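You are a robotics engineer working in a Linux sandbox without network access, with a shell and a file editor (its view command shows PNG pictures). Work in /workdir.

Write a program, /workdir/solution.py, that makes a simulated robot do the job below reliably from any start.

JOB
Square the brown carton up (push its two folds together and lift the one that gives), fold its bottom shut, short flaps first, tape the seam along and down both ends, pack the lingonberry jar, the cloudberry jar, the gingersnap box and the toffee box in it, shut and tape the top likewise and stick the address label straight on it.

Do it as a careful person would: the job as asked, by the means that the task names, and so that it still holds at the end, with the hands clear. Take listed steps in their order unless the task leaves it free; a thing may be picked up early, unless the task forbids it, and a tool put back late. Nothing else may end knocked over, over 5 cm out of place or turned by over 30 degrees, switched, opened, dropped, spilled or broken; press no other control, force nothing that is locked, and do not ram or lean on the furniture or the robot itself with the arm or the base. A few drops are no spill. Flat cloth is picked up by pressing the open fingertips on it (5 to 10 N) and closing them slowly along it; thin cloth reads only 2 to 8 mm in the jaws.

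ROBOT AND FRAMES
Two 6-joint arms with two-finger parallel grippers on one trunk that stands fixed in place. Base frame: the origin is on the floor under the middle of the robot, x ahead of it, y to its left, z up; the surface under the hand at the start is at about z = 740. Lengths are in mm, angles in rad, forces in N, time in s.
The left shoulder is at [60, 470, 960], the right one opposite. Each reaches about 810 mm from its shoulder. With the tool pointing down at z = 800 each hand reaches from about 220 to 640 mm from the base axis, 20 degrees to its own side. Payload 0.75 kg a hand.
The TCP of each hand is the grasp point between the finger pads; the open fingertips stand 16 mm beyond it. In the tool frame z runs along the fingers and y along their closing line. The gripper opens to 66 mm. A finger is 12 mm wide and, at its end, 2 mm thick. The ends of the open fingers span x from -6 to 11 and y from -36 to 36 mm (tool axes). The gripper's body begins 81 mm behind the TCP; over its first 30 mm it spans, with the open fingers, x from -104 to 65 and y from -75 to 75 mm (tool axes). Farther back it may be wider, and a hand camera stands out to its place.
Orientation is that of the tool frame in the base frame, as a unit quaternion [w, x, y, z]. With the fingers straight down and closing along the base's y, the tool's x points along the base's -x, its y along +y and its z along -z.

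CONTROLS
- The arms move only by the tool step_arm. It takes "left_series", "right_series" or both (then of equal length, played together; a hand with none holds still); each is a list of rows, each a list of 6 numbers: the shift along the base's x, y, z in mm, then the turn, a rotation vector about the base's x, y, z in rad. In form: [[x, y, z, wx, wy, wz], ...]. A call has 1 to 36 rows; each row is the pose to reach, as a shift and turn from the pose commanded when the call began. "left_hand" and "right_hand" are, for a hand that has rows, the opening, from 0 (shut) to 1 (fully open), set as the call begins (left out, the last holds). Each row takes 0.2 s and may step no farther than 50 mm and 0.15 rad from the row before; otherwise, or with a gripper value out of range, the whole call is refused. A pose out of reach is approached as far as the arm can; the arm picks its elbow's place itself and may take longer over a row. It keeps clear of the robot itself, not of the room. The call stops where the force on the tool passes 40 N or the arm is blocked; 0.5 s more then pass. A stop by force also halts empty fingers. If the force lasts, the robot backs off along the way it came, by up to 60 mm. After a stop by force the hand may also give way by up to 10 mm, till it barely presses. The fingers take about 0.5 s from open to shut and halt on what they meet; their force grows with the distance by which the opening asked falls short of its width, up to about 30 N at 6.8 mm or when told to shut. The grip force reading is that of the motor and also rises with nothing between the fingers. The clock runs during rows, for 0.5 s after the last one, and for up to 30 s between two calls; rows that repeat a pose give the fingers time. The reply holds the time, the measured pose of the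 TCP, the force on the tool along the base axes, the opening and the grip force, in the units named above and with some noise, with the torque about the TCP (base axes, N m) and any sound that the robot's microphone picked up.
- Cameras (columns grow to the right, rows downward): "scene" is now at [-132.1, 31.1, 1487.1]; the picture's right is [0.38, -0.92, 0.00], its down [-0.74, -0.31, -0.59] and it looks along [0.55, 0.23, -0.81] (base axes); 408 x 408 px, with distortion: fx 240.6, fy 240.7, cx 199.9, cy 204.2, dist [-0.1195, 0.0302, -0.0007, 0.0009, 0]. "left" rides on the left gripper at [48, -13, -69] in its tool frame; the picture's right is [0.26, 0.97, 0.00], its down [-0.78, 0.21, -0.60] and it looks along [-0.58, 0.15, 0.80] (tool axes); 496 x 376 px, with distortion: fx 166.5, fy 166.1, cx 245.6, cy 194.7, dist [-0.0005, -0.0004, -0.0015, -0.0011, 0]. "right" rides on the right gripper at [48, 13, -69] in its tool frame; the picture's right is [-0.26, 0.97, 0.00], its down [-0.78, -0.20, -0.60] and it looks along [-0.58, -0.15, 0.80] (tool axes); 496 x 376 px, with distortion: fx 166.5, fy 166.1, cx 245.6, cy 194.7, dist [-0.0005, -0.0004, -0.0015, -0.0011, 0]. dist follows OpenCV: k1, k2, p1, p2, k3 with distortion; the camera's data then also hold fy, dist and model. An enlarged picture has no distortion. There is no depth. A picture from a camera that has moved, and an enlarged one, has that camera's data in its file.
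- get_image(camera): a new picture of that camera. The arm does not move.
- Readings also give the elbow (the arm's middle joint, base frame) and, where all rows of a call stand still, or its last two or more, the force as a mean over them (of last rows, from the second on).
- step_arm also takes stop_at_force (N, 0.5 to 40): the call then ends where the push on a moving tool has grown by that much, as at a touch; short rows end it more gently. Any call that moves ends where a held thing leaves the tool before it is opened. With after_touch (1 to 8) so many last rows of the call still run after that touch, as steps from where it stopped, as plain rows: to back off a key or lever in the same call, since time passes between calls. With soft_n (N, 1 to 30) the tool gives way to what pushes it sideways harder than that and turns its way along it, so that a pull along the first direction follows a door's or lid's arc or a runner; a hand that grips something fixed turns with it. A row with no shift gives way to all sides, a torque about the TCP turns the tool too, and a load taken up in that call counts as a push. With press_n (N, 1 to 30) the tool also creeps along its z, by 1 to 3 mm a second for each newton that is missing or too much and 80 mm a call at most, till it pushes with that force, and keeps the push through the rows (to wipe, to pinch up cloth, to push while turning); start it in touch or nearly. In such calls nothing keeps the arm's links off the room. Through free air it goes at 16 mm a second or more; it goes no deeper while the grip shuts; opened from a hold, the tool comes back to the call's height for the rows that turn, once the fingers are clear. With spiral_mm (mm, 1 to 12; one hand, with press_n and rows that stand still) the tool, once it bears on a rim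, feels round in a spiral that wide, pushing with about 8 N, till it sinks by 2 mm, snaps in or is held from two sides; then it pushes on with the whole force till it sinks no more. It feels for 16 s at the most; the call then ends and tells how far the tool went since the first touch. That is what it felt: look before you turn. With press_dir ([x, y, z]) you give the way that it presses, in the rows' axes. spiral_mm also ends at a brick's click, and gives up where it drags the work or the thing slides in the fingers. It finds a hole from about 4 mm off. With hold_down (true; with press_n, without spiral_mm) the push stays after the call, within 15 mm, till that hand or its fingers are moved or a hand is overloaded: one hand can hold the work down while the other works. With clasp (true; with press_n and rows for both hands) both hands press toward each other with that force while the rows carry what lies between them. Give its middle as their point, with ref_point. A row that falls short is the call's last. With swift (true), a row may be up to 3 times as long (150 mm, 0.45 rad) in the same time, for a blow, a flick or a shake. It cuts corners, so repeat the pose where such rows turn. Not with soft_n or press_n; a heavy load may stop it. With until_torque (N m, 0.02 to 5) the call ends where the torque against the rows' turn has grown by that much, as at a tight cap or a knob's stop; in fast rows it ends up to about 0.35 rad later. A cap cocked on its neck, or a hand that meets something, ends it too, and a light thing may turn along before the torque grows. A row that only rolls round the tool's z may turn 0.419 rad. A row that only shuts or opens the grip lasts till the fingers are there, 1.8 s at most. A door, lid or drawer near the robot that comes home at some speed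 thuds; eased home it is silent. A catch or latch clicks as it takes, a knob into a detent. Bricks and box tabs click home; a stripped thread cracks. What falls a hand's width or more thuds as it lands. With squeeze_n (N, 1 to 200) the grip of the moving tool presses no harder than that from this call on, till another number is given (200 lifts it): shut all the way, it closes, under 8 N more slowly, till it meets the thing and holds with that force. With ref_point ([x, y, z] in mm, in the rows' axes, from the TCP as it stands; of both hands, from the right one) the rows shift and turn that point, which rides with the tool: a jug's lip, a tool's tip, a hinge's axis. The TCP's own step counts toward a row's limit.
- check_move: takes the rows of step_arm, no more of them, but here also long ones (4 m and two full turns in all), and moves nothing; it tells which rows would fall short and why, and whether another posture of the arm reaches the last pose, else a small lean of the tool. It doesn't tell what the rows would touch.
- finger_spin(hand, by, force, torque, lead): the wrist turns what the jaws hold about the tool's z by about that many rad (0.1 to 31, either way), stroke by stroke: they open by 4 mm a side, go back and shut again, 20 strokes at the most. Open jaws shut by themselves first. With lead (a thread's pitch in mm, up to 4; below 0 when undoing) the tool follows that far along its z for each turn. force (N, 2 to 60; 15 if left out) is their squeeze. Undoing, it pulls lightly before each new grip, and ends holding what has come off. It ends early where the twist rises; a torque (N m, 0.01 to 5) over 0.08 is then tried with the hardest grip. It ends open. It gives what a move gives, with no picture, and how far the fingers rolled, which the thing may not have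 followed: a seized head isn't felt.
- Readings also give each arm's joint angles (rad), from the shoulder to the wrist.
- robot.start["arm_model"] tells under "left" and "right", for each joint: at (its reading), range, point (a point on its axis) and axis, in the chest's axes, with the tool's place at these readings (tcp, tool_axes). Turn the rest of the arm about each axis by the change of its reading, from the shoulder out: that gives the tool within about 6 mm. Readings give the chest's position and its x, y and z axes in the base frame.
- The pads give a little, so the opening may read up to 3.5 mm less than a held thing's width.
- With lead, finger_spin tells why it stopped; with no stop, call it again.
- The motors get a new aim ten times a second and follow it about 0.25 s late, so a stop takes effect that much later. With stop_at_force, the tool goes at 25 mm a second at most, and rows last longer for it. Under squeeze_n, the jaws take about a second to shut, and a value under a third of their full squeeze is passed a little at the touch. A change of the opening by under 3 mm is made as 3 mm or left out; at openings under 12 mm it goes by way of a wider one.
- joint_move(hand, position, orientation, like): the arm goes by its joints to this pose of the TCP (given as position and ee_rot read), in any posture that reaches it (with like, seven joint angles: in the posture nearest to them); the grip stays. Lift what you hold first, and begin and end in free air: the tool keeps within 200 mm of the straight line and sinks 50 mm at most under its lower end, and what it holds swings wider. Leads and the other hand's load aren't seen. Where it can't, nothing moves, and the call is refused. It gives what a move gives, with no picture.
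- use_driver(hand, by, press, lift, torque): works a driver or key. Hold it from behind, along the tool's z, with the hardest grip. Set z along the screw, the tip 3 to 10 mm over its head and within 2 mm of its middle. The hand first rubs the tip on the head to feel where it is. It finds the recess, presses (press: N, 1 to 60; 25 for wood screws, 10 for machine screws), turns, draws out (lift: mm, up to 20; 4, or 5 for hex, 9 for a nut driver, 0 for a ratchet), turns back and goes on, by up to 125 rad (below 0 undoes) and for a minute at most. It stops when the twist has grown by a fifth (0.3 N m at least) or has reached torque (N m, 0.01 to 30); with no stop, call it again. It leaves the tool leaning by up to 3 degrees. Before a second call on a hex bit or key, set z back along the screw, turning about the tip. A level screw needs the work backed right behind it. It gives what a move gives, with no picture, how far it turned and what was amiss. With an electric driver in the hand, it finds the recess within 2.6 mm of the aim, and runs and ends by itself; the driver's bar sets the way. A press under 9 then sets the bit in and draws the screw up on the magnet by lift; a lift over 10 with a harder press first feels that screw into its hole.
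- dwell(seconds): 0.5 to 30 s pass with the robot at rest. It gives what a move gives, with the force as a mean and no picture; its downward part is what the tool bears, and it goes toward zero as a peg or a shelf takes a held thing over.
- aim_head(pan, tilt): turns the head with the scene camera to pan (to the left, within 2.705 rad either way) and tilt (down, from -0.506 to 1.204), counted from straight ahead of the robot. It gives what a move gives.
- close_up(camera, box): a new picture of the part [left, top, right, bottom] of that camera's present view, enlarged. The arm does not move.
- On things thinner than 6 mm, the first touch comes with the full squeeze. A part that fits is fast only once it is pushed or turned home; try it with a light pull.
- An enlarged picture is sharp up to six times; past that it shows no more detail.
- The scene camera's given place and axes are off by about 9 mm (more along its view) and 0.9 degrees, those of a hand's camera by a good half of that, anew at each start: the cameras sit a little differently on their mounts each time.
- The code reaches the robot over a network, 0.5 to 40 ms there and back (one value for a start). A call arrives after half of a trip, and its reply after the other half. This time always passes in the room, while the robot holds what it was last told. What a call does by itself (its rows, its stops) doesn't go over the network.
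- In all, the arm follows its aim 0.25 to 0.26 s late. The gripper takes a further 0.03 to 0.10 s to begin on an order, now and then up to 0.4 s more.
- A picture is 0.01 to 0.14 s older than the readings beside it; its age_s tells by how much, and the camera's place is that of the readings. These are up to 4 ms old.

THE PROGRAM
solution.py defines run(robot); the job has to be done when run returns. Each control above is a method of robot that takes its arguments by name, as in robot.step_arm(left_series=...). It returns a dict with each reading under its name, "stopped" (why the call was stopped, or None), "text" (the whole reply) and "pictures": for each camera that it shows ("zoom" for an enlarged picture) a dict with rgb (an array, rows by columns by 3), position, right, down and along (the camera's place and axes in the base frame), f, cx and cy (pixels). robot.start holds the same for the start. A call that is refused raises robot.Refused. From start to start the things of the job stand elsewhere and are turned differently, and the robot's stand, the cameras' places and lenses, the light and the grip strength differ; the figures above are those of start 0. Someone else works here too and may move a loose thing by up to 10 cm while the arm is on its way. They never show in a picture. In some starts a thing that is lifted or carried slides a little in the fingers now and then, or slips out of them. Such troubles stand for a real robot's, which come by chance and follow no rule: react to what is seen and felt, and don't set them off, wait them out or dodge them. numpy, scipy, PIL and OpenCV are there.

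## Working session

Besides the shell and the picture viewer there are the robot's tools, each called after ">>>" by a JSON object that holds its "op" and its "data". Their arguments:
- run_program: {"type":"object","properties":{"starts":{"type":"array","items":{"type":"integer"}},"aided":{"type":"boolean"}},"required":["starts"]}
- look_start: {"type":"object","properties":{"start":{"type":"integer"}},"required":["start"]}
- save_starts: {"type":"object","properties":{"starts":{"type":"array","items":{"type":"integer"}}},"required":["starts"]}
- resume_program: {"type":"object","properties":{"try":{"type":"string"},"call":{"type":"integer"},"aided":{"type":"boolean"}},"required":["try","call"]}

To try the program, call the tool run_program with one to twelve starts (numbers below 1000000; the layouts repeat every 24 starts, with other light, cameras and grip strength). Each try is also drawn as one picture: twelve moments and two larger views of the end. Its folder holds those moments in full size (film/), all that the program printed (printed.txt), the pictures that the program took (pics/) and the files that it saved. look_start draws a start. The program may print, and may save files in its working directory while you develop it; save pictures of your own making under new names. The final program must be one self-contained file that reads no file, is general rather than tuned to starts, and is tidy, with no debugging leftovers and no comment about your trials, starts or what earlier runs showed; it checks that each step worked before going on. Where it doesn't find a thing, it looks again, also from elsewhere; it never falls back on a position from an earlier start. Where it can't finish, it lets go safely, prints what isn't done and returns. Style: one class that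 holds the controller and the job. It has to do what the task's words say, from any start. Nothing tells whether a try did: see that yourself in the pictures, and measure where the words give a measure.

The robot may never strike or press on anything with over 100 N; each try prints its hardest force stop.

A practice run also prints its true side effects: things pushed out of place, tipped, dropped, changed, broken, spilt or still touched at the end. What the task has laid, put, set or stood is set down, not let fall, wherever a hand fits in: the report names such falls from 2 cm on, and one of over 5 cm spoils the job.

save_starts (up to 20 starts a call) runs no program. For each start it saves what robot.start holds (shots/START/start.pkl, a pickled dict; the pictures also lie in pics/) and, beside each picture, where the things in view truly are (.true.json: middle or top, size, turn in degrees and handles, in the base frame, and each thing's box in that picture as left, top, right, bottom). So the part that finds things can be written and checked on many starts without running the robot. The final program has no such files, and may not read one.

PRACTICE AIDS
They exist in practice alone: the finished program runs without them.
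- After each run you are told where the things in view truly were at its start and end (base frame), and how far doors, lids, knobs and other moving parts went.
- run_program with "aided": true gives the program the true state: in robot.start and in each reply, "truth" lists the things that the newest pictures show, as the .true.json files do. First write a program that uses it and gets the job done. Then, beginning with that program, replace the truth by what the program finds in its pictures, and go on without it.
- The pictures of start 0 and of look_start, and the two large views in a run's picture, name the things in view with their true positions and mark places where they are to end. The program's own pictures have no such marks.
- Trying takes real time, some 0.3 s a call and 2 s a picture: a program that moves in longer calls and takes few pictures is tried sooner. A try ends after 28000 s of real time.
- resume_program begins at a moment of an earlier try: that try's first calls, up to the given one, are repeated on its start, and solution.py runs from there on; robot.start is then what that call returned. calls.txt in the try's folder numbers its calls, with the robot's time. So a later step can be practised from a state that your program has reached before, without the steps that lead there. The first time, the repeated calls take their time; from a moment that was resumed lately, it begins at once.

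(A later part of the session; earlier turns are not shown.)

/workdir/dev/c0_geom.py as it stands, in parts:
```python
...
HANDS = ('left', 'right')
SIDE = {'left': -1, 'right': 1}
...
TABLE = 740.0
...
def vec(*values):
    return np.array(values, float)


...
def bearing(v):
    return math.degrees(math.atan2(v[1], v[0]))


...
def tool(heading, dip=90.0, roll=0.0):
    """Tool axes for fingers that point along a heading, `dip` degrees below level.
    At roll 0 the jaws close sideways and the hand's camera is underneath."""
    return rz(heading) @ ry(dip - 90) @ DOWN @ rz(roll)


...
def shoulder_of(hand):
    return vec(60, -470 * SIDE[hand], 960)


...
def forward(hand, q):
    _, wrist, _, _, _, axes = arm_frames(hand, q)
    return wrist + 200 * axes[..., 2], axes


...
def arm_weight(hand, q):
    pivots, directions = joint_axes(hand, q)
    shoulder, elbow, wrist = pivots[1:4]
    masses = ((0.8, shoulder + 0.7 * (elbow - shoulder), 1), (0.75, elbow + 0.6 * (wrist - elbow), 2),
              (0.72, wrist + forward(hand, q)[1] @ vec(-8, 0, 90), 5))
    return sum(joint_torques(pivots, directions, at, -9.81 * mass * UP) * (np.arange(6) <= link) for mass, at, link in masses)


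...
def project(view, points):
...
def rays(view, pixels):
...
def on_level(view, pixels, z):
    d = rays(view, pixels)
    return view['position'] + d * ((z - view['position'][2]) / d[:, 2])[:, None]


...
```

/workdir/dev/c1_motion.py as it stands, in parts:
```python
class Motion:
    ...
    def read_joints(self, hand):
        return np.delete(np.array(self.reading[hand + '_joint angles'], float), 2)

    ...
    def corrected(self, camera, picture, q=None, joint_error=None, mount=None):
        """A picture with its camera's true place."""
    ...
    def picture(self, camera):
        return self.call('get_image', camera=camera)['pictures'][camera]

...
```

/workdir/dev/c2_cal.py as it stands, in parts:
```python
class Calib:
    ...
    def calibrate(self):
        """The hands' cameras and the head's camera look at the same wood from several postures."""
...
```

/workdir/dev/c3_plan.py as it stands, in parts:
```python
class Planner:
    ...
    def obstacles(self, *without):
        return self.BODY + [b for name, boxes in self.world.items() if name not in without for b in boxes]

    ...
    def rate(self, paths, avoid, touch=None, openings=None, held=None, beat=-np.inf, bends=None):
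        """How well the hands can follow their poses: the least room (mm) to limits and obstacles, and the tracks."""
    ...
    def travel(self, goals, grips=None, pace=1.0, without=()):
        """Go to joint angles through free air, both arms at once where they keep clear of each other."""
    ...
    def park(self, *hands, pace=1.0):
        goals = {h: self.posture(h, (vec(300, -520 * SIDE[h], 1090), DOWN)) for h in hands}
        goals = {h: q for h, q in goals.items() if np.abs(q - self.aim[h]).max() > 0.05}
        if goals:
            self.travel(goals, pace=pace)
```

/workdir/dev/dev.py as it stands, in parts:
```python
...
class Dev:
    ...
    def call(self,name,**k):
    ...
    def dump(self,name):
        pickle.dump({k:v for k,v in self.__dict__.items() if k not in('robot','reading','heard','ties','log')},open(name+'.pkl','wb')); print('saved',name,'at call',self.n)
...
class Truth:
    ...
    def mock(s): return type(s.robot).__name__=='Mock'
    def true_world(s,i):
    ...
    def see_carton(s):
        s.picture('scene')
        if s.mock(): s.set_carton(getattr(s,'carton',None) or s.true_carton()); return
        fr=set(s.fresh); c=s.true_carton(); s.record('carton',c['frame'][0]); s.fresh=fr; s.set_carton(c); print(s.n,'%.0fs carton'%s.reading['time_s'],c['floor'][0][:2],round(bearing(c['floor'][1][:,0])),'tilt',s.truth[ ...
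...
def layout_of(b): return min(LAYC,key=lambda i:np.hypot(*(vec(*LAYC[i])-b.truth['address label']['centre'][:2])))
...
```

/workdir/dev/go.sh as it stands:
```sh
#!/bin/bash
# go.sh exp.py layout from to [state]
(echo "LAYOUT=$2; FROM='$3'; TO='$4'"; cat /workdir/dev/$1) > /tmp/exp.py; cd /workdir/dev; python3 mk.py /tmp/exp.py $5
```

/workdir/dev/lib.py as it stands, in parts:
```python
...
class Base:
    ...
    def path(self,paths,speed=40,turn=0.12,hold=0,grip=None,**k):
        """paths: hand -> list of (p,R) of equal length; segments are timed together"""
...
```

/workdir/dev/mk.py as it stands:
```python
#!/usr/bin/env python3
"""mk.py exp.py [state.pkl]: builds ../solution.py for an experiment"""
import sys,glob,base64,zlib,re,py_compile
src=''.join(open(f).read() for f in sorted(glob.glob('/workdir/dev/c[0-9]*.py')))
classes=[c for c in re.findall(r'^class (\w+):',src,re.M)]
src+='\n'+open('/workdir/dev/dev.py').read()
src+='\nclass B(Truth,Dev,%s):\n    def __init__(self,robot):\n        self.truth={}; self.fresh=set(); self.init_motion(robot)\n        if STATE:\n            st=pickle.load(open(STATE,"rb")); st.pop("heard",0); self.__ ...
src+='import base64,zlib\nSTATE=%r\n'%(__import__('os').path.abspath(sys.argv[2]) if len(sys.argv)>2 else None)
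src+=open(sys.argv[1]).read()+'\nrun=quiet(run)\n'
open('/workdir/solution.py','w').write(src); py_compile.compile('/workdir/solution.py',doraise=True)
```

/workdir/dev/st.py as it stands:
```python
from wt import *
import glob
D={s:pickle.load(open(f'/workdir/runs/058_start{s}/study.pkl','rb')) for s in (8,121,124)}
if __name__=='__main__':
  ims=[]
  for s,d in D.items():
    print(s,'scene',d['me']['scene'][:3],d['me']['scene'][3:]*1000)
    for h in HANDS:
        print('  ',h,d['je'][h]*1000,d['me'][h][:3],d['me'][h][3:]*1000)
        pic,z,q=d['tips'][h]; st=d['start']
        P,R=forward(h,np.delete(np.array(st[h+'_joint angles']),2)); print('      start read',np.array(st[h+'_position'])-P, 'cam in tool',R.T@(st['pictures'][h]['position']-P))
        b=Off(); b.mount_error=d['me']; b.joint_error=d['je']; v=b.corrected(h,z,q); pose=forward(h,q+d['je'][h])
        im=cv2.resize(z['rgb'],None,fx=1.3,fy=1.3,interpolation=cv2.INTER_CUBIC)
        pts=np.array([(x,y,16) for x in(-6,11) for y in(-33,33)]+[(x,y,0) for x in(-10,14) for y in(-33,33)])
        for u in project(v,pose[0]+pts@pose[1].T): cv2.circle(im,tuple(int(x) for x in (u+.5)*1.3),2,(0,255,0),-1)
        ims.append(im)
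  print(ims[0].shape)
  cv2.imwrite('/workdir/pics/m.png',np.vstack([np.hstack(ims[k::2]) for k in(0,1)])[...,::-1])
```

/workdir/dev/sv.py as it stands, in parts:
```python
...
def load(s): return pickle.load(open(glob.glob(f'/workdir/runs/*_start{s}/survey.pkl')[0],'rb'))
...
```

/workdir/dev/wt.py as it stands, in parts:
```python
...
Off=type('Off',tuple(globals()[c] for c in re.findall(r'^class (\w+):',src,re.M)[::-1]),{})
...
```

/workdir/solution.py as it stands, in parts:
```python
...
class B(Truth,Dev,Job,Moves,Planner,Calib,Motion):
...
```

```bash
cd /workdir/dev; cat mock.py; echo ------; cat f4.py; echo -----; cat st3.py; echo ----; cat sn.sh; ls ../runs | tail -5; ls /workdir
```

```text
#!/usr/bin/env python3
"""kinematic dry run of ../solution.py: mock.py START [state.pkl]"""
import sys,pickle,json,runpy,os,io,contextlib,traceback
import numpy as np
from c0_geom import *
class Refused(Exception): pass
class Mock:
    Refused=Refused
    def __init__(s,i,st):
        s.start=pickle.load(open(f'/workdir/shots/{i}/start.pkl','rb')); th={}
        for c in('scene','left','right'):
            for t in json.load(open(f'/workdir/shots/{i}/pics/000_{c}.true.json'))['things']: th[t['name']]=t
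        if i==8: th['blue tape gun']={'name':'blue tape gun','centre':[427,-540,769],'yaw':-9,'tilt':0,'foot_top_z':[0,0],'handles':[]}
        if st and st.get('truth'): th.update({t['name']:t for t in st['truth'].values()})
        s.start['truth']=list(th.values()); s.r=dict(s.start); s.pics=s.start['pictures']; s.t=0
        s.q={h:np.delete(np.array(s.r[h+'_joint angles']),2) for h in HANDS}
        if st and 'sent' in st:
            s.q=dict(st['sent']); s.start=s.rep()
    def rep(s):
        r=dict(s.r); r['time_s']=s.t; r['text']='heard: rip'
        for h in HANDS: r[h+'_joint angles']=list(np.insert(s.q[h],2,0)); r[h+'_position']=list(forward(h,s.q[h])[0])
        return r
    def step_arm(s,**k):
        n=0
        for h in HANDS:
            if h+'_hand' in k: s.r[h+'_gripper_width']=66*k[h+'_hand']
            if h+'_series' not in k: continue
            p,R=forward(h,s.q[h]); n=len(k[h+'_series']); last=np.zeros(3),np.eye(3)
            for row in k[h+'_series']:
                T=turn(row[3:]); assert np.linalg.norm(row[:3]-last[0])<=50 and np.linalg.norm(turn_of(T@last[1].T))<=.15,'row too long'
                last=np.array(row[:3]),T
                q=min([inverse(h,p+row[:3],T@R,bd)[0] for bd in(1,-1)],key=lambda q:np.abs(q-s.q[h]).sum())
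                if (q<JOINT_RANGE[:,0]).any() or (q>JOINT_RANGE[:,1]).any() or np.linalg.norm(forward(h,q)[0]-p-row[:3])>1: q=None
                if q is None: print('MOCK unreachable',h,p+row[:3],file=sys.stderr)
                else: s.q[h]=q
        s.t+=.2*n+.5
        return s.rep()
    def get_image(s,camera): return {**s.rep(),'pictures':s.pics}
    def close_up(s,camera,box): return {'text':'','stopped':None,'pictures':{'zoom':s.pics[camera]}}
    def aim_head(s,pan,tilt): return s.rep()
    def dwell(s,seconds): s.t+=seconds; return s.rep()
os.makedirs('/tmp/mock',exist_ok=True); 
g=runpy.run_path('/workdir/solution.py'); os.chdir('/tmp/mock')
m=Mock(int(sys.argv[1]),pickle.load(open(g['STATE'],'rb')) if g.get('STATE') else None)
o=io.StringIO()
try:
    with contextlib.redirect_stdout(o): g['run'](m)
    print(o.getvalue()[-6500:] if len(sys.argv)>2 else '','mock ok, %.0f s'%m.t)
except Exception: print(o.getvalue()[-600:]); traceback.print_exc(limit=-5)
------
def run(robot):
    b=B(robot); b.world={}
    if not b.mock(): b.calibrate()
    b.picture('scene'); T=b.truth
    i=layout_of(b)
    b.true_world(i); b.see_carton(); data=[]; rnd=np.random.default_rng(i); tips={}
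    b.park(*HANDS)
    for h in HANDS:
        tips[h]=(b.picture(h),b.enlarged(h,(130,110,360,290)),b.read_joints(h))
    for h in HANDS:
        n=0
        for _ in range(3000):
            P=vec(rnd.uniform(230,560),-SIDE[h]*rnd.uniform(-120,520),TABLE); hd=bearing(P-shoulder_of(h))+rnd.uniform(-70,70); dip=rnd.uniform(42,85)
            A=lambda z:reaching(P+z*UP,tool(hd,dip),(11,0,16))
            room,tr=b.rate({h:[A(70),A(3)]},b.obstacles(),[],openings={h:0},bends={h:1})
            if room<14: continue
            b.travel({h:tr[h][0]},{h:0}); pic=b.picture(h); q0=b.read_joints(h); s0=b.slack[h].copy()
            b.follow({h:[A(16)]},stride=10); qs=[]
            for z in (-12,-18):
                if not b.follow({h:[A(z)]},stride=4,rest=1): break
                qs.append((b.read_joints(h),b.sent[h].copy(),within(b.pose(h),(vec(11,0,16),np.eye(3)))[0][2]-TABLE))
            b.follow({h:[A(60)]},stride=12); data.append((h,pic,q0,s0,qs)); print(h[0],P[:2],round(hd),round(dip),[round(q[2],1) for q in qs]); n+=1
            if n==7: break
        b.park(h)
    if not b.mock(): pickle.dump(dict(ties=b.ties,overview=b.overview,tiles=b.tiles,data=data,tips=tips,je=b.joint_error,me=b.mount_error,truth=b.truth,start=robot.start),open('study.pkl','wb'))
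-----
from st import *
np.set_printoptions(precision=1,suppress=True,linewidth=190)
C={(8,'left'):[(141,114),(142,162),(455,187),(436,226)],(121,'left'):[(173,107),(171,152),(498,187),(474,224)],(124,'left'):[(186,115),(184,154),(458,183),(441,215)],
   (8,'right'):[(161,148),(181,186),(478,65),(479,114)],(121,'right'):[(160,154),(181,194),(481,68),(482,112)],(124,'right'):[(170,153),(189,190),(476,76),(477,118)]}
TP=np.array([(5,-33,16),(-5,-33,16),(5,33,16),(-5,33,16)],float)
def fit(s,tips=1,touch=0,comp=0,tool_=0,show=1):
    d=D[s]; b=Off(); b.mount_error=dict(d['me']); b.joint_error=dict(d['je']); ov=d['overview']
    N=21
    spread=np.r_[6,6,14,[.011]*3,*[np.r_[.03,.03,.03,[.05]*3,6,6,8,[.03]*3,[comp*.01+1e-7]*6,[tool_*5+1e-4]*3]]*2]
    def parts(x):
        sc=b.corrected('scene',ov,mount=x[:6]); T={h:[] for h in HANDS}; F={}; Z={h:[] for h in HANDS}
        for k,h in enumerate(HANDS):
            o=x[6+N*k:6+N*k+N]; je=lambda q:o[:6]+o[12:18]*arm_weight(h,q)
            for hh,pic,q,px,sp in d['ties']:
                if hh==h: T[h].append((project(b.corrected(h,pic,q,je(q),o[6:12]),on_level(sc,sp,TABLE))-px).ravel())
            _,z,q=d['tips'][h]; P,R=forward(h,q+je(q)); F[h]=(project(b.corrected(h,z,q,je(q),o[6:12]),P+(TP+o[18:])@R.T)-(np.array(C[s,h])/1.3-.1)).ravel()/2.15
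            for hh,pic,q0,s0,qs in d['data']:
                if hh==h and qs and qs[0][2]>-13: q=qs[0][0]; P,R=forward(h,q+je(q)); Z[h].append((P+R@(vec(5,0,16)+o[18:]))[2]-TABLE+1)
        return T,F,Z
    def misses(x):
        T,F,Z=parts(x); return np.concatenate([x/spread]+[np.concatenate(T[h])/3 for h in HANDS]+[F[h]*tips for h in HANDS]+[np.array(Z[h])*touch for h in HANDS])
    x=least_squares(misses,np.zeros(len(spread)),loss='soft_l1',f_scale=.5,x_scale=spread).x; T,F,Z=parts(x)
    print(s,'tips',tips,'touch',touch,'comp',comp,'tool',tool_,'scene',x[:3],x[3:6]*1000)
    for k,h in enumerate(HANDS):
        o=x[6+N*k:6+N*k+N]; print('   ',h[0],'miss %.2f tip %.1f'%(np.median(np.abs(np.concatenate(T[h]))),np.abs(F[h]).max()),'z',np.array(Z[h]),'| q',(o[:6]*1000).round(),'m',o[6:9],(o[9:12]*1000).round(),*(['c',o[12:18]*1000] if comp else []),*(['t',o[18:]] if tool_ else []))
    return x
if __name__=='__main__':
    for s in D:
        for a in eval(sys.argv[1]): fit(s,*a)
----
#!/bin/bash
# sn.sh [run]: montage of the snaps of the last run
python3 /workdir/dev/mont.py ${1:-L} ${2:-4} ${3:-400} 's[0-9]*.png'
057_start124
057_start8
058_start121
058_start124
058_start8
__pycache__
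dev
pics
runs
shots
solution.py
start0
```

```bash
cd /workdir/dev; cat st.py; ls ../shots | wc -l; ls ../shots | sort -n | tr '\n' ' '; cat > /tmp/v.py <<'E'
import sys; sys.path.insert(0,'/workdir/dev')
import pickle,numpy as np,cv2
rows=[]
for h in('left','right'):
    r=[]
    for s in(8,121):
        d=pickle.load(open(f'/workdir/runs/058_start{s}/study.pkl','rb'))
        im=np.sort(np.array([t[1]['rgb'] for t in d['ties'] if t[0]==h]),axis=0)[-2]
        r.append(cv2.resize(im[100:290,100:400],None,fx=2.2,fy=2.2,interpolation=cv2.INTER_CUBIC))
    rows.append(np.hstack(r))
cv2.imwrite('/workdir/pics/m.png',np.vstack(rows)[...,::-1])
E
python3 /tmp/v.py
```

```text
from wt import *
import glob
D={s:pickle.load(open(f'/workdir/runs/058_start{s}/study.pkl','rb')) for s in (8,121,124)}
if __name__=='__main__':
  ims=[]
  for s,d in D.items():
    print(s,'scene',d['me']['scene'][:3],d['me']['scene'][3:]*1000)
    for h in HANDS:
        print('  ',h,d['je'][h]*1000,d['me'][h][:3],d['me'][h][3:]*1000)
        pic,z,q=d['tips'][h]; st=d['start']
        P,R=forward(h,np.delete(np.array(st[h+'_joint angles']),2)); print('      start read',np.array(st[h+'_position'])-P, 'cam in tool',R.T@(st['pictures'][h]['position']-P))
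        b=Off(); b.mount_error=d['me']; b.joint_error=d['je']; v=b.corrected(h,z,q); pose=forward(h,q+d['je'][h])
        im=cv2.resize(z['rgb'],None,fx=1.3,fy=1.3,interpolation=cv2.INTER_CUBIC)
        pts=np.array([(x,y,16) for x in(-6,11) for y in(-33,33)]+[(x,y,0) for x in(-10,14) for y in(-33,33)])
        for u in project(v,pose[0]+pts@pose[1].T): cv2.circle(im,tuple(int(x) for x in (u+.5)*1.3),2,(0,255,0),-1)
        ims.append(im)
  print(ims[0].shape)
  cv2.imwrite('/workdir/pics/m.png',np.vstack([np.hstack(ims[k::2]) for k in(0,1)])[...,::-1])
24
0 1 2 3 4 5 6 7 8 9 10 11 12 13 14 15 16 17 18 19 20 21 22 23 
```

View /workdir/pics/m.png

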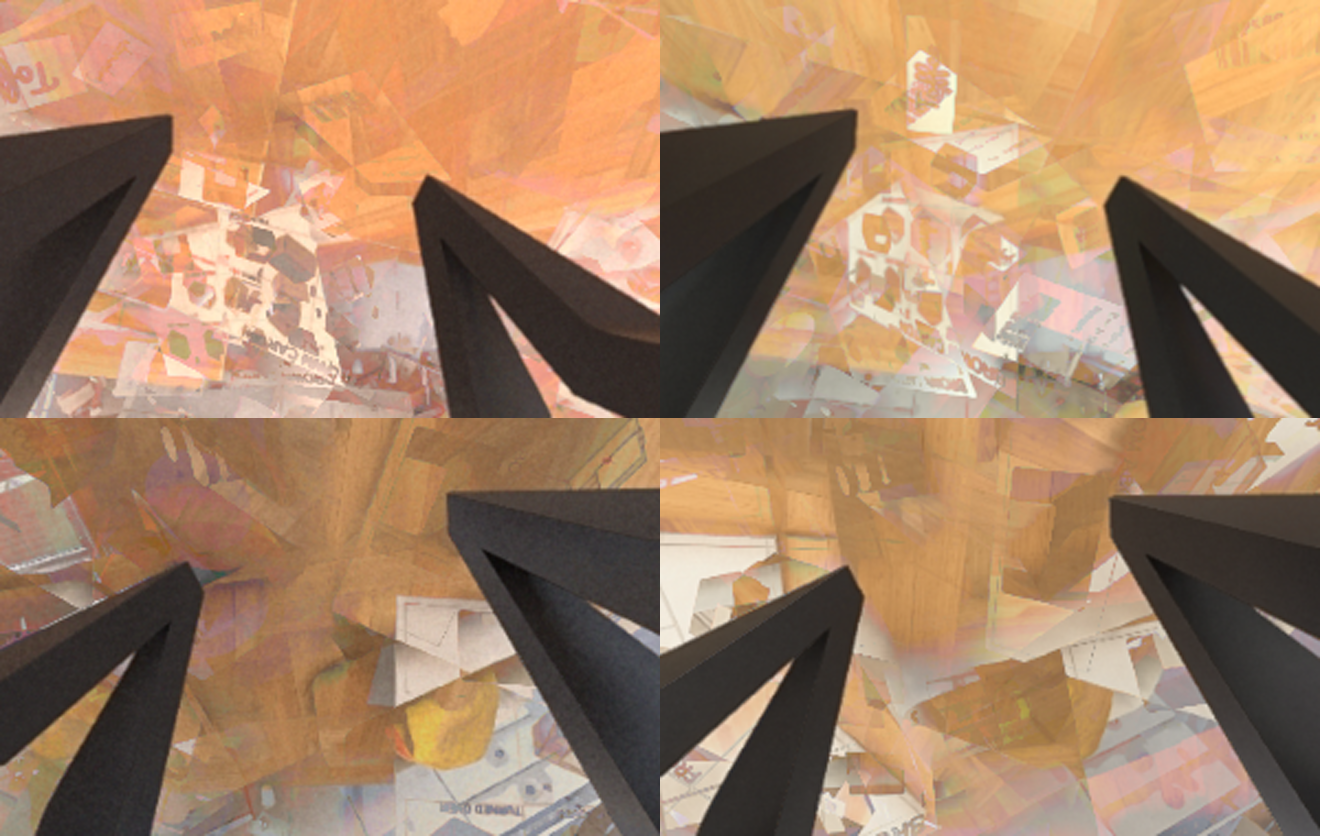

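```bash
cd /workdir/dev; cat wt.py | head -30; cat > tp.py <<'E'
from wt import *
def find_tips(hand, image):
    """ends of the two fingers: at y<0 and y>0"""
    dark=np.log(image.astype(np.float32).sum(axis=2)+30)
    if hand=='right': dark=dark[:,::-1]
    dark=cv2.resize(dark[100:250,120:350],None,fx=3,fy=3,interpolation=cv2.INTER_CUBIC)
    dark=np.minimum(dark,np.percentile(dark,12)+0.9)
    out=[]
    for shape,cols in ((((-78,-2),(0,-8),(0.2,8),(-67,130)),(0,345)),(((108,60),(3.4,-6.1),(-3.4,6.1),(8,104)),(345,690))):
        t=np.ones((1080,1080),np.uint8)*255
        cv2.fillPoly(t,[np.round((np.array(shape)+20)*27-0.5).astype(np.int32)],0)
        t=cv2.resize(t,(120,120),interpolation=cv2.INTER_AREA).astype(np.float32)
        t=cv2.GaussianBlur(t,(0,0),1.5)-cv2.GaussianBlur(t,(0,0),7)
        sc=cv2.matchTemplate(dark[:,cols[0]:cols[1]]-cv2.GaussianBlur(dark,(0,0),7)[:,cols[0]:cols[1]],t,cv2.TM_CCOEFF_NORMED)
        _,best,_,(i,j)=cv2.minMaxLoc(sc)
        u,v=120+(i+cols[0]+60)/3-.5,100+(j+60)/3-.5
        out.append((image.shape[1]-1-u if hand=='right' else u,v,best))
    return np.array(out if hand=='left' else out[::-1])
if __name__=='__main__':
  for h in HANDS:
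    A=[];ims=[]
    for i in range(24):
        st=pickle.load(open(f'/workdir/shots/{i}/start.pkl','rb')); pic=st['pictures'][h]
        P,R=forward(h,np.delete(np.array(st[h+'_joint angles']),2)); t=find_tips(h,pic['rgb'])
        d=rays(pic,t[:,:2])@R; c=R.T@(pic['position']-P)
        # ends at one x and z, 67 apart
        f=least_squares(lambda x:np.cross(d,np.array([x+(0,-33.5,0),x+(0,33.5,0)])-c).ravel(),vec(0,0,16))
        A.append(f.x); print(h[0],i,t[:,2].round(2)*10,f.x,round(f.cost,1),end=' |' if i%2==0 else '\n')
    print('mean',np.median(A,0),'sd',np.std(A,0),c)
E
python3 tp.py
```

```text
"""truth worlds for offline planning"""
import runpy,sys,json,pickle,glob,subprocess
import numpy as np
src=''.join(open(f).read() for f in sorted(glob.glob('/workdir/dev/c[0-9]*.py')))
import re
exec(compile(src,'src','exec'))
np.set_printoptions(precision=1, suppress=True, linewidth=170)
Off=type('Off',tuple(globals()[c] for c in re.findall(r'^class (\w+):',src,re.M)[::-1]),{})
LEAF={0:(175,116,318,117),1:(241,96,385,83),2:(185,92,325,71),3:(218,71,362,50),4:(215,94,357,80),5:(216,85,357,86),6:(218,64,358,80),7:(234,104,378,84),8:(233,55,372,90),9:(215,87,357,89),10:(210,107,348,81),11:(184,105,322,122),12:(172,100,307,128),13:(255,103,395,77),14:(176,52,318,75),15:(217,113,355,96),16:(253,88,394,98),17:(215,107,355,103),18:(162,81,302,63),19:(166,85,306,104),20:(230,78,370,80),21:(250,52,395,53),22:(235,82,376,101),23:(172,65,312,78)}
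def truth(i):
    th={}
    for c in('scene','left','right'):
        for t in json.load(open(f'/workdir/shots/{i}/pics/000_{c}.true.json'))['things']: th[t['name'].replace('brown carton ','').replace('brown ','')]=t
    f=glob.glob(f'/workdir/runs/*_start{96+i}/survey.pkl')
    if f: th.update(pickle.load(open(f[0],'rb'))['truth'])
    return th
def world(i):
    T=truth(i); b=Off(); b.world={}; b.grasp=None; b.opening=dict.fromkeys(HANDS,66.); b.held={h:[] for h in HANDS}; b.T=T
    fr=lambda t:(vec(*t['centre']),rz(t['yaw']))
    for k in ITEMS+('preserve board',): s=vec(*T[k]['size'])/2; b.world[k]=placed(fr(T[k]),[block(-s,s)])
    for k in ITEMS: b.world[k]=item_boxes(k,fr(T[k]))
    l=T['address label']; b.world['feeder']=placed(fr(l),[block((-60,-35,-75),(60,85,0)),block((-38,-57,-2),(38,0,0))])
    c=T.get('carton') or {'centre':[T['inside top']['centre'][0]+45,T['inside top']['centre'][1],742],'yaw':T['inside top']['yaw']}; b.c0=c
    g=T.get('blue tape gun') or {'centre':[c['centre'][0]+25,c['centre'][1]-365,769],'yaw':5}; b.gun=fr(g); b.world['gun']=placed(b.gun,GUN)
    if i in LEAF:
        u=LEAF[i]; p,q=vec(900-3*u[1],700-3*u[0],TABLE),vec(900-3*u[3],700-3*u[2],TABLE)
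    else: p,q=vec(c['centre'][0]+235,c['centre'][1]+170,TABLE),vec(c['centre'][0]+235,c['centre'][1]-250,TABLE)
    b.world['leaflet']=placed(((p+q)/2,rz(bearing(q-p))@rx(-15)),[block((-215,0,0),(215,20,280))])
    return b
def diag(b,paths,touch=None,openings={},held={},without=()):
l 0 [8.1 8.7] [-2.5 -5.2 19.9] 0.0 |l 1 [6.9 7.8] [13.4  0.4 16.4] 0.0
l 2 [5.4 8.9] [ 2.5  3.7 12.2] 0.1 |l 3 [3.9 9. ] [  8.2 -12.9  -8.8] 16.3
l 4 [5.4 8.7] [11.8 -3.3 16.1] 0.4 |l 5 [5.1 7.2] [ 5.1 -1.3 22.2] 0.0
l 6 [9.1 8.8] [ 3.5  1.5 16.4] 0.1 |l 7 [5.6 8.7] [ 7.4 -3.8 13.2] 0.0
l 8 [3.6 9.2] [-1.1 -5.1 14.8] 0.2 |l 9 [8.8 8.9] [ 5.8  1.9 18.7] 0.1
l 10 [7.1 9. ] [ 6.   2.7 18.3] 0.1 |l 11 [5.6 7.1] [9.7 4.1 9.3] 0.0
l 12 [6.2 6.6] [ 8.2 -3.6 16.7] 0.1 |l 13 [8.7 8.1] [ 3.5 -1.9 15.2] 0.1
l 14 [8.4 9.1] [ 6.3 -2.  12.7] 0.1 |l 15 [7.2 8.5] [7.9 6.4 8.6] 0.0
l 16 [8.4 8.8] [ 6.4 -2.4 10.3] 0.0 |l 17 [4.8 8.7] [-4.1 -0.7 19.9] 0.0
l 18 [6.1 8.7] [ 1.5 -8.5 17.4] 0.2 |l 19 [4.4 8.9] [ 0.4  5.1 14.6] 0.0
l 20 [7.8 7.1] [ 1.1 -4.1 24.6] 0.2 |l 21 [7.7 8.5] [ 1.4 -1.9 21.6] 0.0
l 22 [6.6 8.7] [ 5.9 -3.7 21.5] 0.0 |l 23 [7.4 8.1] [11.8 -2.8 15.4] 0.0
mean [ 5.8 -1.9 16.3] sd [4.4 4.3 6.4] [ 47.9 -13.8 -69.3]
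r 0 [3.1 5.8] [ 6.2 -3.8 -2.3] 52.5 |r 1 [8.9 8.4] [ 0.4 -0.7 16.6] 0.3
r 2 [5.3 8.6] [-1.   3.5 30.2] 0.0 |r 3 [9.2 8. ] [ 4.6  3.  23. ] 0.0
r 4 [9.2 8.7] [ 1.6  0.6 20. ] 0.1 |r 5 [7.5 8.2] [ 8.2  0.5 11.3] 0.1
r 6 [8.2 7.2] [ 1.7 -9.3 19.5] 0.4 |r 7 [8.9 9.2] [ 5.5  0.5 16.9] 0.0
r 8 [7.7 7.5] [10.8 -0.  19.6] 0.1 |r 9 [7.2 8.1] [ 8.7  2.3 11.7] 0.1
r 10 [4.4 5.8] [12.3 -2.3 12.3] 0.1 |r 11 [8.  8.8] [ 7.8 -1.4 25.2] 0.0
r 12 [8.4 8.4] [-2.7  1.3 21.1] 0.5 |r 13 [9.4 9.4] [ 2.1  3.2 20.5] 0.1
r 14 [9.3 9.2] [ 0.9  1.6 21.7] 0.0 |r 15 [9.2 8.9] [ 0.4  0.5 15. ] 0.0
r 16 [9.2 9.4] [ 3.9 -1.5 14.6] 0.1 |r 17 [7.7 7.5] [-0.6 -4.  26.5] 0.4
r 18 [9.  8.9] [-0.5  0.3 13.4] 0.0 |r 19 [7.7 8.9] [ 4.  -2.  13.3] 0.4
r 20 [8.8 8.6] [-1.3  2.3 20.6] 0.2 |r 21 [8.8 7.5] [-1.9 -4.3 11.5] 0.2
r 22 [4.3 7.5] [11.5  6.2  9.1] 0.2 |r 23 [6.5 8.5] [ 9.7 -2.2 21.5] 0.0
mean [ 3.   0.4 18.2] sd [4.5 3.2 6.6] [ 48.6  12.1 -69.3]
```

```bash
cd /workdir/dev; cat > st4.py <<'E'
from st import *
from tp import find_tips
np.set_printoptions(precision=1,suppress=True,linewidth=190)
def fit(s,use=(0,1,2),comp=0,tw=3,play=0,x0=5):
    d=D[s]; b=Off(); b.mount_error=dict(d['me']); b.joint_error=dict(d['je']); ov=d['overview']
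    N=24
    tips={h:find_tips(h,np.sort(np.array([t[1]['rgb'] for t in d['ties'] if t[0]==h]),axis=0)[-2]) for h in HANDS}
    spread=np.r_[6,6,14,[.011]*3,*[np.r_[.025,.025,.025,[.045]*3,4.5,4.5,5.5,[.007]*3,comp*vec(0,.003,.003,.02,.02,.02)+1e-7,play*vec(0,0,0,.005,.005,.005)+1e-7]]*2]
    def parts(x):
        sc=b.corrected('scene',ov,mount=x[:6]); T={h:[] for h in HANDS}; F={}; Z={h:[] for h in HANDS}
        for k,h in enumerate(HANDS):
            o=x[6+N*k:6+N*k+N]
            def je(q): w=arm_weight(h,q); return o[:6]+o[12:18]*w+o[18:]*np.tanh(w/.03)
            for hh,pic,q,px,sp in d['ties']:
                if hh==h: T[h].append((project(b.corrected(h,pic,q,je(q),o[6:12]),on_level(sc,sp,TABLE))-px).ravel()); last=pic,q
            z,q=last; P,R=forward(h,q+je(q)); F[h]=(project(b.corrected(h,z,q,je(q),o[6:12]),P+np.array([(x0,-33.5,16),(x0,33.5,16)])@R.T)-tips[h][:,:2]).ravel()
            for hh,pic,q0,s0,qs in d['data']:
                if hh==h and qs and qs[0][2]>-13: q=qs[0][0]; P,R=forward(h,q+je(q)); Z[h].append((P+R@(vec(x0+5,0,16)))[2]-TABLE+1)
        return T,F,Z
    def misses(x):
        T,F,Z=parts(x); return np.concatenate([x/spread]+[np.concatenate(T[h])/tw for h in HANDS]+[F[h] for h in HANDS]+[np.array(Z[h])[list(use)] for h in HANDS])
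    x=least_squares(misses,np.zeros(len(spread)),loss='soft_l1',f_scale=1,x_scale=spread).x; T,F,Z=parts(x)
    print(s,use,'comp',comp,'tw',tw,'play',play,'scene',x[:3],x[3:6]*1000)
    for k,h in enumerate(HANDS):
        o=x[6+N*k:6+N*k+N]; print('   ',h[0],'miss %.2f tip %.1f'%(np.median(np.abs(np.concatenate(T[h]))),np.abs(F[h]).max()),'z',np.array(Z[h]),'| q',(o[:6]*1000).round(),'m',o[6:9],(o[9:12]*1000).round(),*(['c',(o[13:18]*1000).round()] if comp else []),*(['p',(o[21:]*1000).round()] if play else []))
    return x
if __name__=='__main__':
    for s in D:
        for a in eval(sys.argv[1]): fit(s,*a)
E
OMP_NUM_THREADS=1 python3 st4.py "[((),),((0,1,2),),((0,1,2),1,3,1)]"
```

```text
8 () comp 0 tw 3 play 0 scene [  3.3  -9.1 -20.5] [ 1.5 -2.4 -3.6]
    l miss 0.30 tip 0.7 z [ 0.7  0.9  1.1  1.2 -0.   0.9] | q [-21. -12.  18.  -2.   2.   4.] m [3.  5.5 1.3] [-8. -1.  2.]
    r miss 0.38 tip 2.1 z [-4.  -6.  -5.9 -5.  -8.2] | q [ 41.  35. -36. -52. -39. -36.] m [-5.1 -2.  -5.6] [-5. -3.  1.]
8 (0, 1, 2) comp 0 tw 3 play 0 scene [  3.8  -7.6 -21.1] [ 2.4 -0.9 -0.9]
    l miss 0.31 tip 0.8 z [-0.   0.3  0.5  0.5 -0.4  0.3] | q [-17.  -9.  15.  -2.   3.   4.] m [3.2 5.4 1. ] [-8. -2.  2.]
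    r miss 0.46 tip 0.6 z [-0.8 -2.  -0.1 -2.5 -2.4] | q [ 38.  15. -15. -52. -47. -35.] m [-5.9 -2.4 -3.6] [-5. -1.  1.]
8 (0, 1, 2) comp 1 tw 3 play 1 scene [  2.4  -7.4 -22. ] [ 2.1  0.4 -0.3]
    l miss 0.29 tip 0.7 z [-0.1 -0.   0.5  0.2 -0.   0.5] | q [-17. -12.  16.  -2.   3.   4.] m [3.3 5.5 1. ] [-7. -2.  2.] c [ 0.  0.  2.  6. -1.] p [-1. -2. -1.]
    r miss 0.40 tip 0.7 z [-0.2 -1.1  0.  -1.8 -1.9] | q [ 38.  18. -31. -49. -36. -35.] m [-6.2 -2.3 -3.2] [-3. -1.  2.] c [ 0.  1. 41.  2. -0.] p [-1.  5. -3.]
121 () comp 0 tw 3 play 0 scene [ -7.3  -2.5 -19.7] [ 1.2 26.8  3.4]
    l miss 0.46 tip 2.1 z [1.3 0.2 0.8 0.3 0.7 0.4] | q [ 8. -4.  6. -7. -2. -2.] m [ 1.  -1.7  6.1] [ -1. -12.   0.]
    r miss 0.75 tip 0.9 z [-10.7 -11.6  -7.4  -6.6  -7.9  -8.6] | q [  2.  47. -43. -71.  79.  21.] m [-3.6 -2.2 -1.9] [-9. -0.  1.]
121 (0, 1, 2) comp 0 tw 3 play 0 scene [-12.4  -1.2 -23.6] [ 3.  33.2  4.1]
    l miss 0.51 tip 1.4 z [ 0.9 -0.1  0.3 -0.3  0.3 -0.2] | q [10. -1.  2. -8. -1. -3.] m [ 1.3 -1.9  5.5] [ -1. -13.  -0.]
    r miss 0.78 tip 1.3 z [-2.1 -4.2  0.4  0.9 -0.5 -0.8] | q [ -3.  27. -29. -75.  79.  24.] m [-3.9 -2.4 -1.6] [-12.   4.   1.]
121 (0, 1, 2) comp 1 tw 3 play 1 scene [-13.2  -2.  -24. ] [ 1.7 32.8  5.1]
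    l miss 0.46 tip 0.8 z [ 0.2  0.2 -0.5 -1.2 -0.4 -2.3] | q [  8.  -6.   2. -11.   1.  -5.] m [ 1.7 -1.9  5. ] [  0. -14.   0.] c [ 1.  0. -5.  3. -1.] p [-1. -4. -2.]
    r miss 0.72 tip 0.6 z [-0.2 -2.4  1.9  1.   0.1 -0.1] | q [  2.  43. -26. -75.  75.  27.] m [-3.8 -2.3 -1.6] [-8. -1.  1.] c [ -2.  -2. -10.  -6.   2.] p [-1.  6.  3.]
124 () comp 0 tw 3 play 0 scene [ -3.1 -17.1  -7.8] [-2.5  3.2  7.6]
    l miss 0.62 tip 2.9 z [-2.2 -0.3 -1.2  0.1 -1.3 -2.4 -1.9] | q [ -9.   8.  -7. -10.  -4.   7.] m [  9.6  -1.3 -13.1] [-2.  1. -0.]
    r miss 1.22 tip 2.5 z [-7.6 -3.8 -6.9 -5.1 -5.3 -5.8 -5.6] | q [ -7.  34. -32.  -7.   5.  -5.] m [-0.4 -1.2 -8.4] [ 4. -8. -0.]
124 (0, 1, 2) comp 0 tw 3 play 0 scene [ -3.  -14.  -10.1] [0.6 4.3 9. ]
    l miss 0.64 tip 2.7 z [-1.   0.7 -0.1  1.2 -0.7 -1.3 -0.9] | q [ -9.   5.  -5. -11.  -4.   7.] m [  9.6  -1.4 -12.9] [-2.  2. -0.]
    r miss 1.25 tip 1.4 z [-3.9 -1.7 -3.2 -2.3 -1.9 -2.2 -2.8] | q [ -9.  19. -18.  -8.   2.  -4.] m [-1.1 -1.2 -7. ] [ 3. -6. -1.]
124 (0, 1, 2) comp 1 tw 3 play 1 scene [ -4.6 -13.   -6.5] [-1.4  5.2  6.6]
    l miss 0.43 tip 2.8 z [-0.2 -0.1  0.3  2.3  0.8 -0.1  0.6] | q [ -3. -30.  22.  -8. -15.  11.] m [ 9.2 -0.5 -9.4] [-1.  0.  0.] c [ 3. -2.  1. 22. -3.] p [-1.  4. -3.]
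    r miss 0.97 tip 1.9 z [-0.9 -0.2 -0.3 -1.4  0.7  0.8 -0.7] | q [ -0.   8.  -4. -10. -13.   3.] m [-2.3 -1.  -4. ] [ 9. -5. -0.] c [ -1.   1.  16. -11.   3.] p [-6. 12.  7.]
```

```bash
cd /workdir/dev; cat > f5.py <<'E'
def run(robot):
    b=B(robot); b.world={}
    if not b.mock(): b.calibrate()
    b.picture('scene'); i=layout_of(b)
    b.true_world(i); b.see_carton(); data=[]; rnd=np.random.default_rng(i)
    b.park(*HANDS)
    for h,N in (('left',10),('right',44)):
        n=0
        for _ in range(6000):
            P=vec(rnd.uniform(250,560),-SIDE[h]*rnd.uniform(-60,560),TABLE+rnd.uniform(50,200)); hd=bearing(P-shoulder_of(h))+rnd.uniform(-90,90); dip=rnd.uniform(25,100)
            A=(P,tool(hd,dip,rnd.uniform(-120,120)))
            cam=A[1]@vec(-.58,0,.8)
            if cam[2]>-.75: continue
            room,tr=b.rate({h:[A]},b.obstacles(),[],openings={h:66},bends={h:1 if n%5 else -1})
            if room<14: continue
            try: b.travel({h:tr[h][0]})
            except Failed as e: print(e); continue
            b.call('dwell',seconds=.5)
            pic=b.picture(h); data.append((h,pic,b.read_joints(h),b.slack[h].copy(),b.sent[h].copy())); n+=1
            if n==N: break
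        b.park(h)
    if not b.mock(): pickle.dump(dict(ties=b.ties,overview=b.overview,tiles=b.tiles,data=data,je=b.joint_error,me=b.mount_error,truth=b.truth,start=robot.start),open('study.pkl','wb'))
E
./go.sh f5.py 8 a a; OMP_NUM_THREADS=1 python3 mock.py 8
```

```text
 mock ok, 410 sMOCK unreachable left [ 536.2   75.3 1035.8]
MOCK unreachable right [ 415.8 -512.5  900.7]
MOCK unreachable right [ 410.5 -507.7  898.3]
MOCK unreachable right [ 405.2 -502.6  896.2]
MOCK unreachable right [ 509.5 -373.2  948.1]
MOCK unreachable right [ 380.3 -225.8  891.6]
MOCK unreachable right [ 383.1 -250.5  888.2]
```

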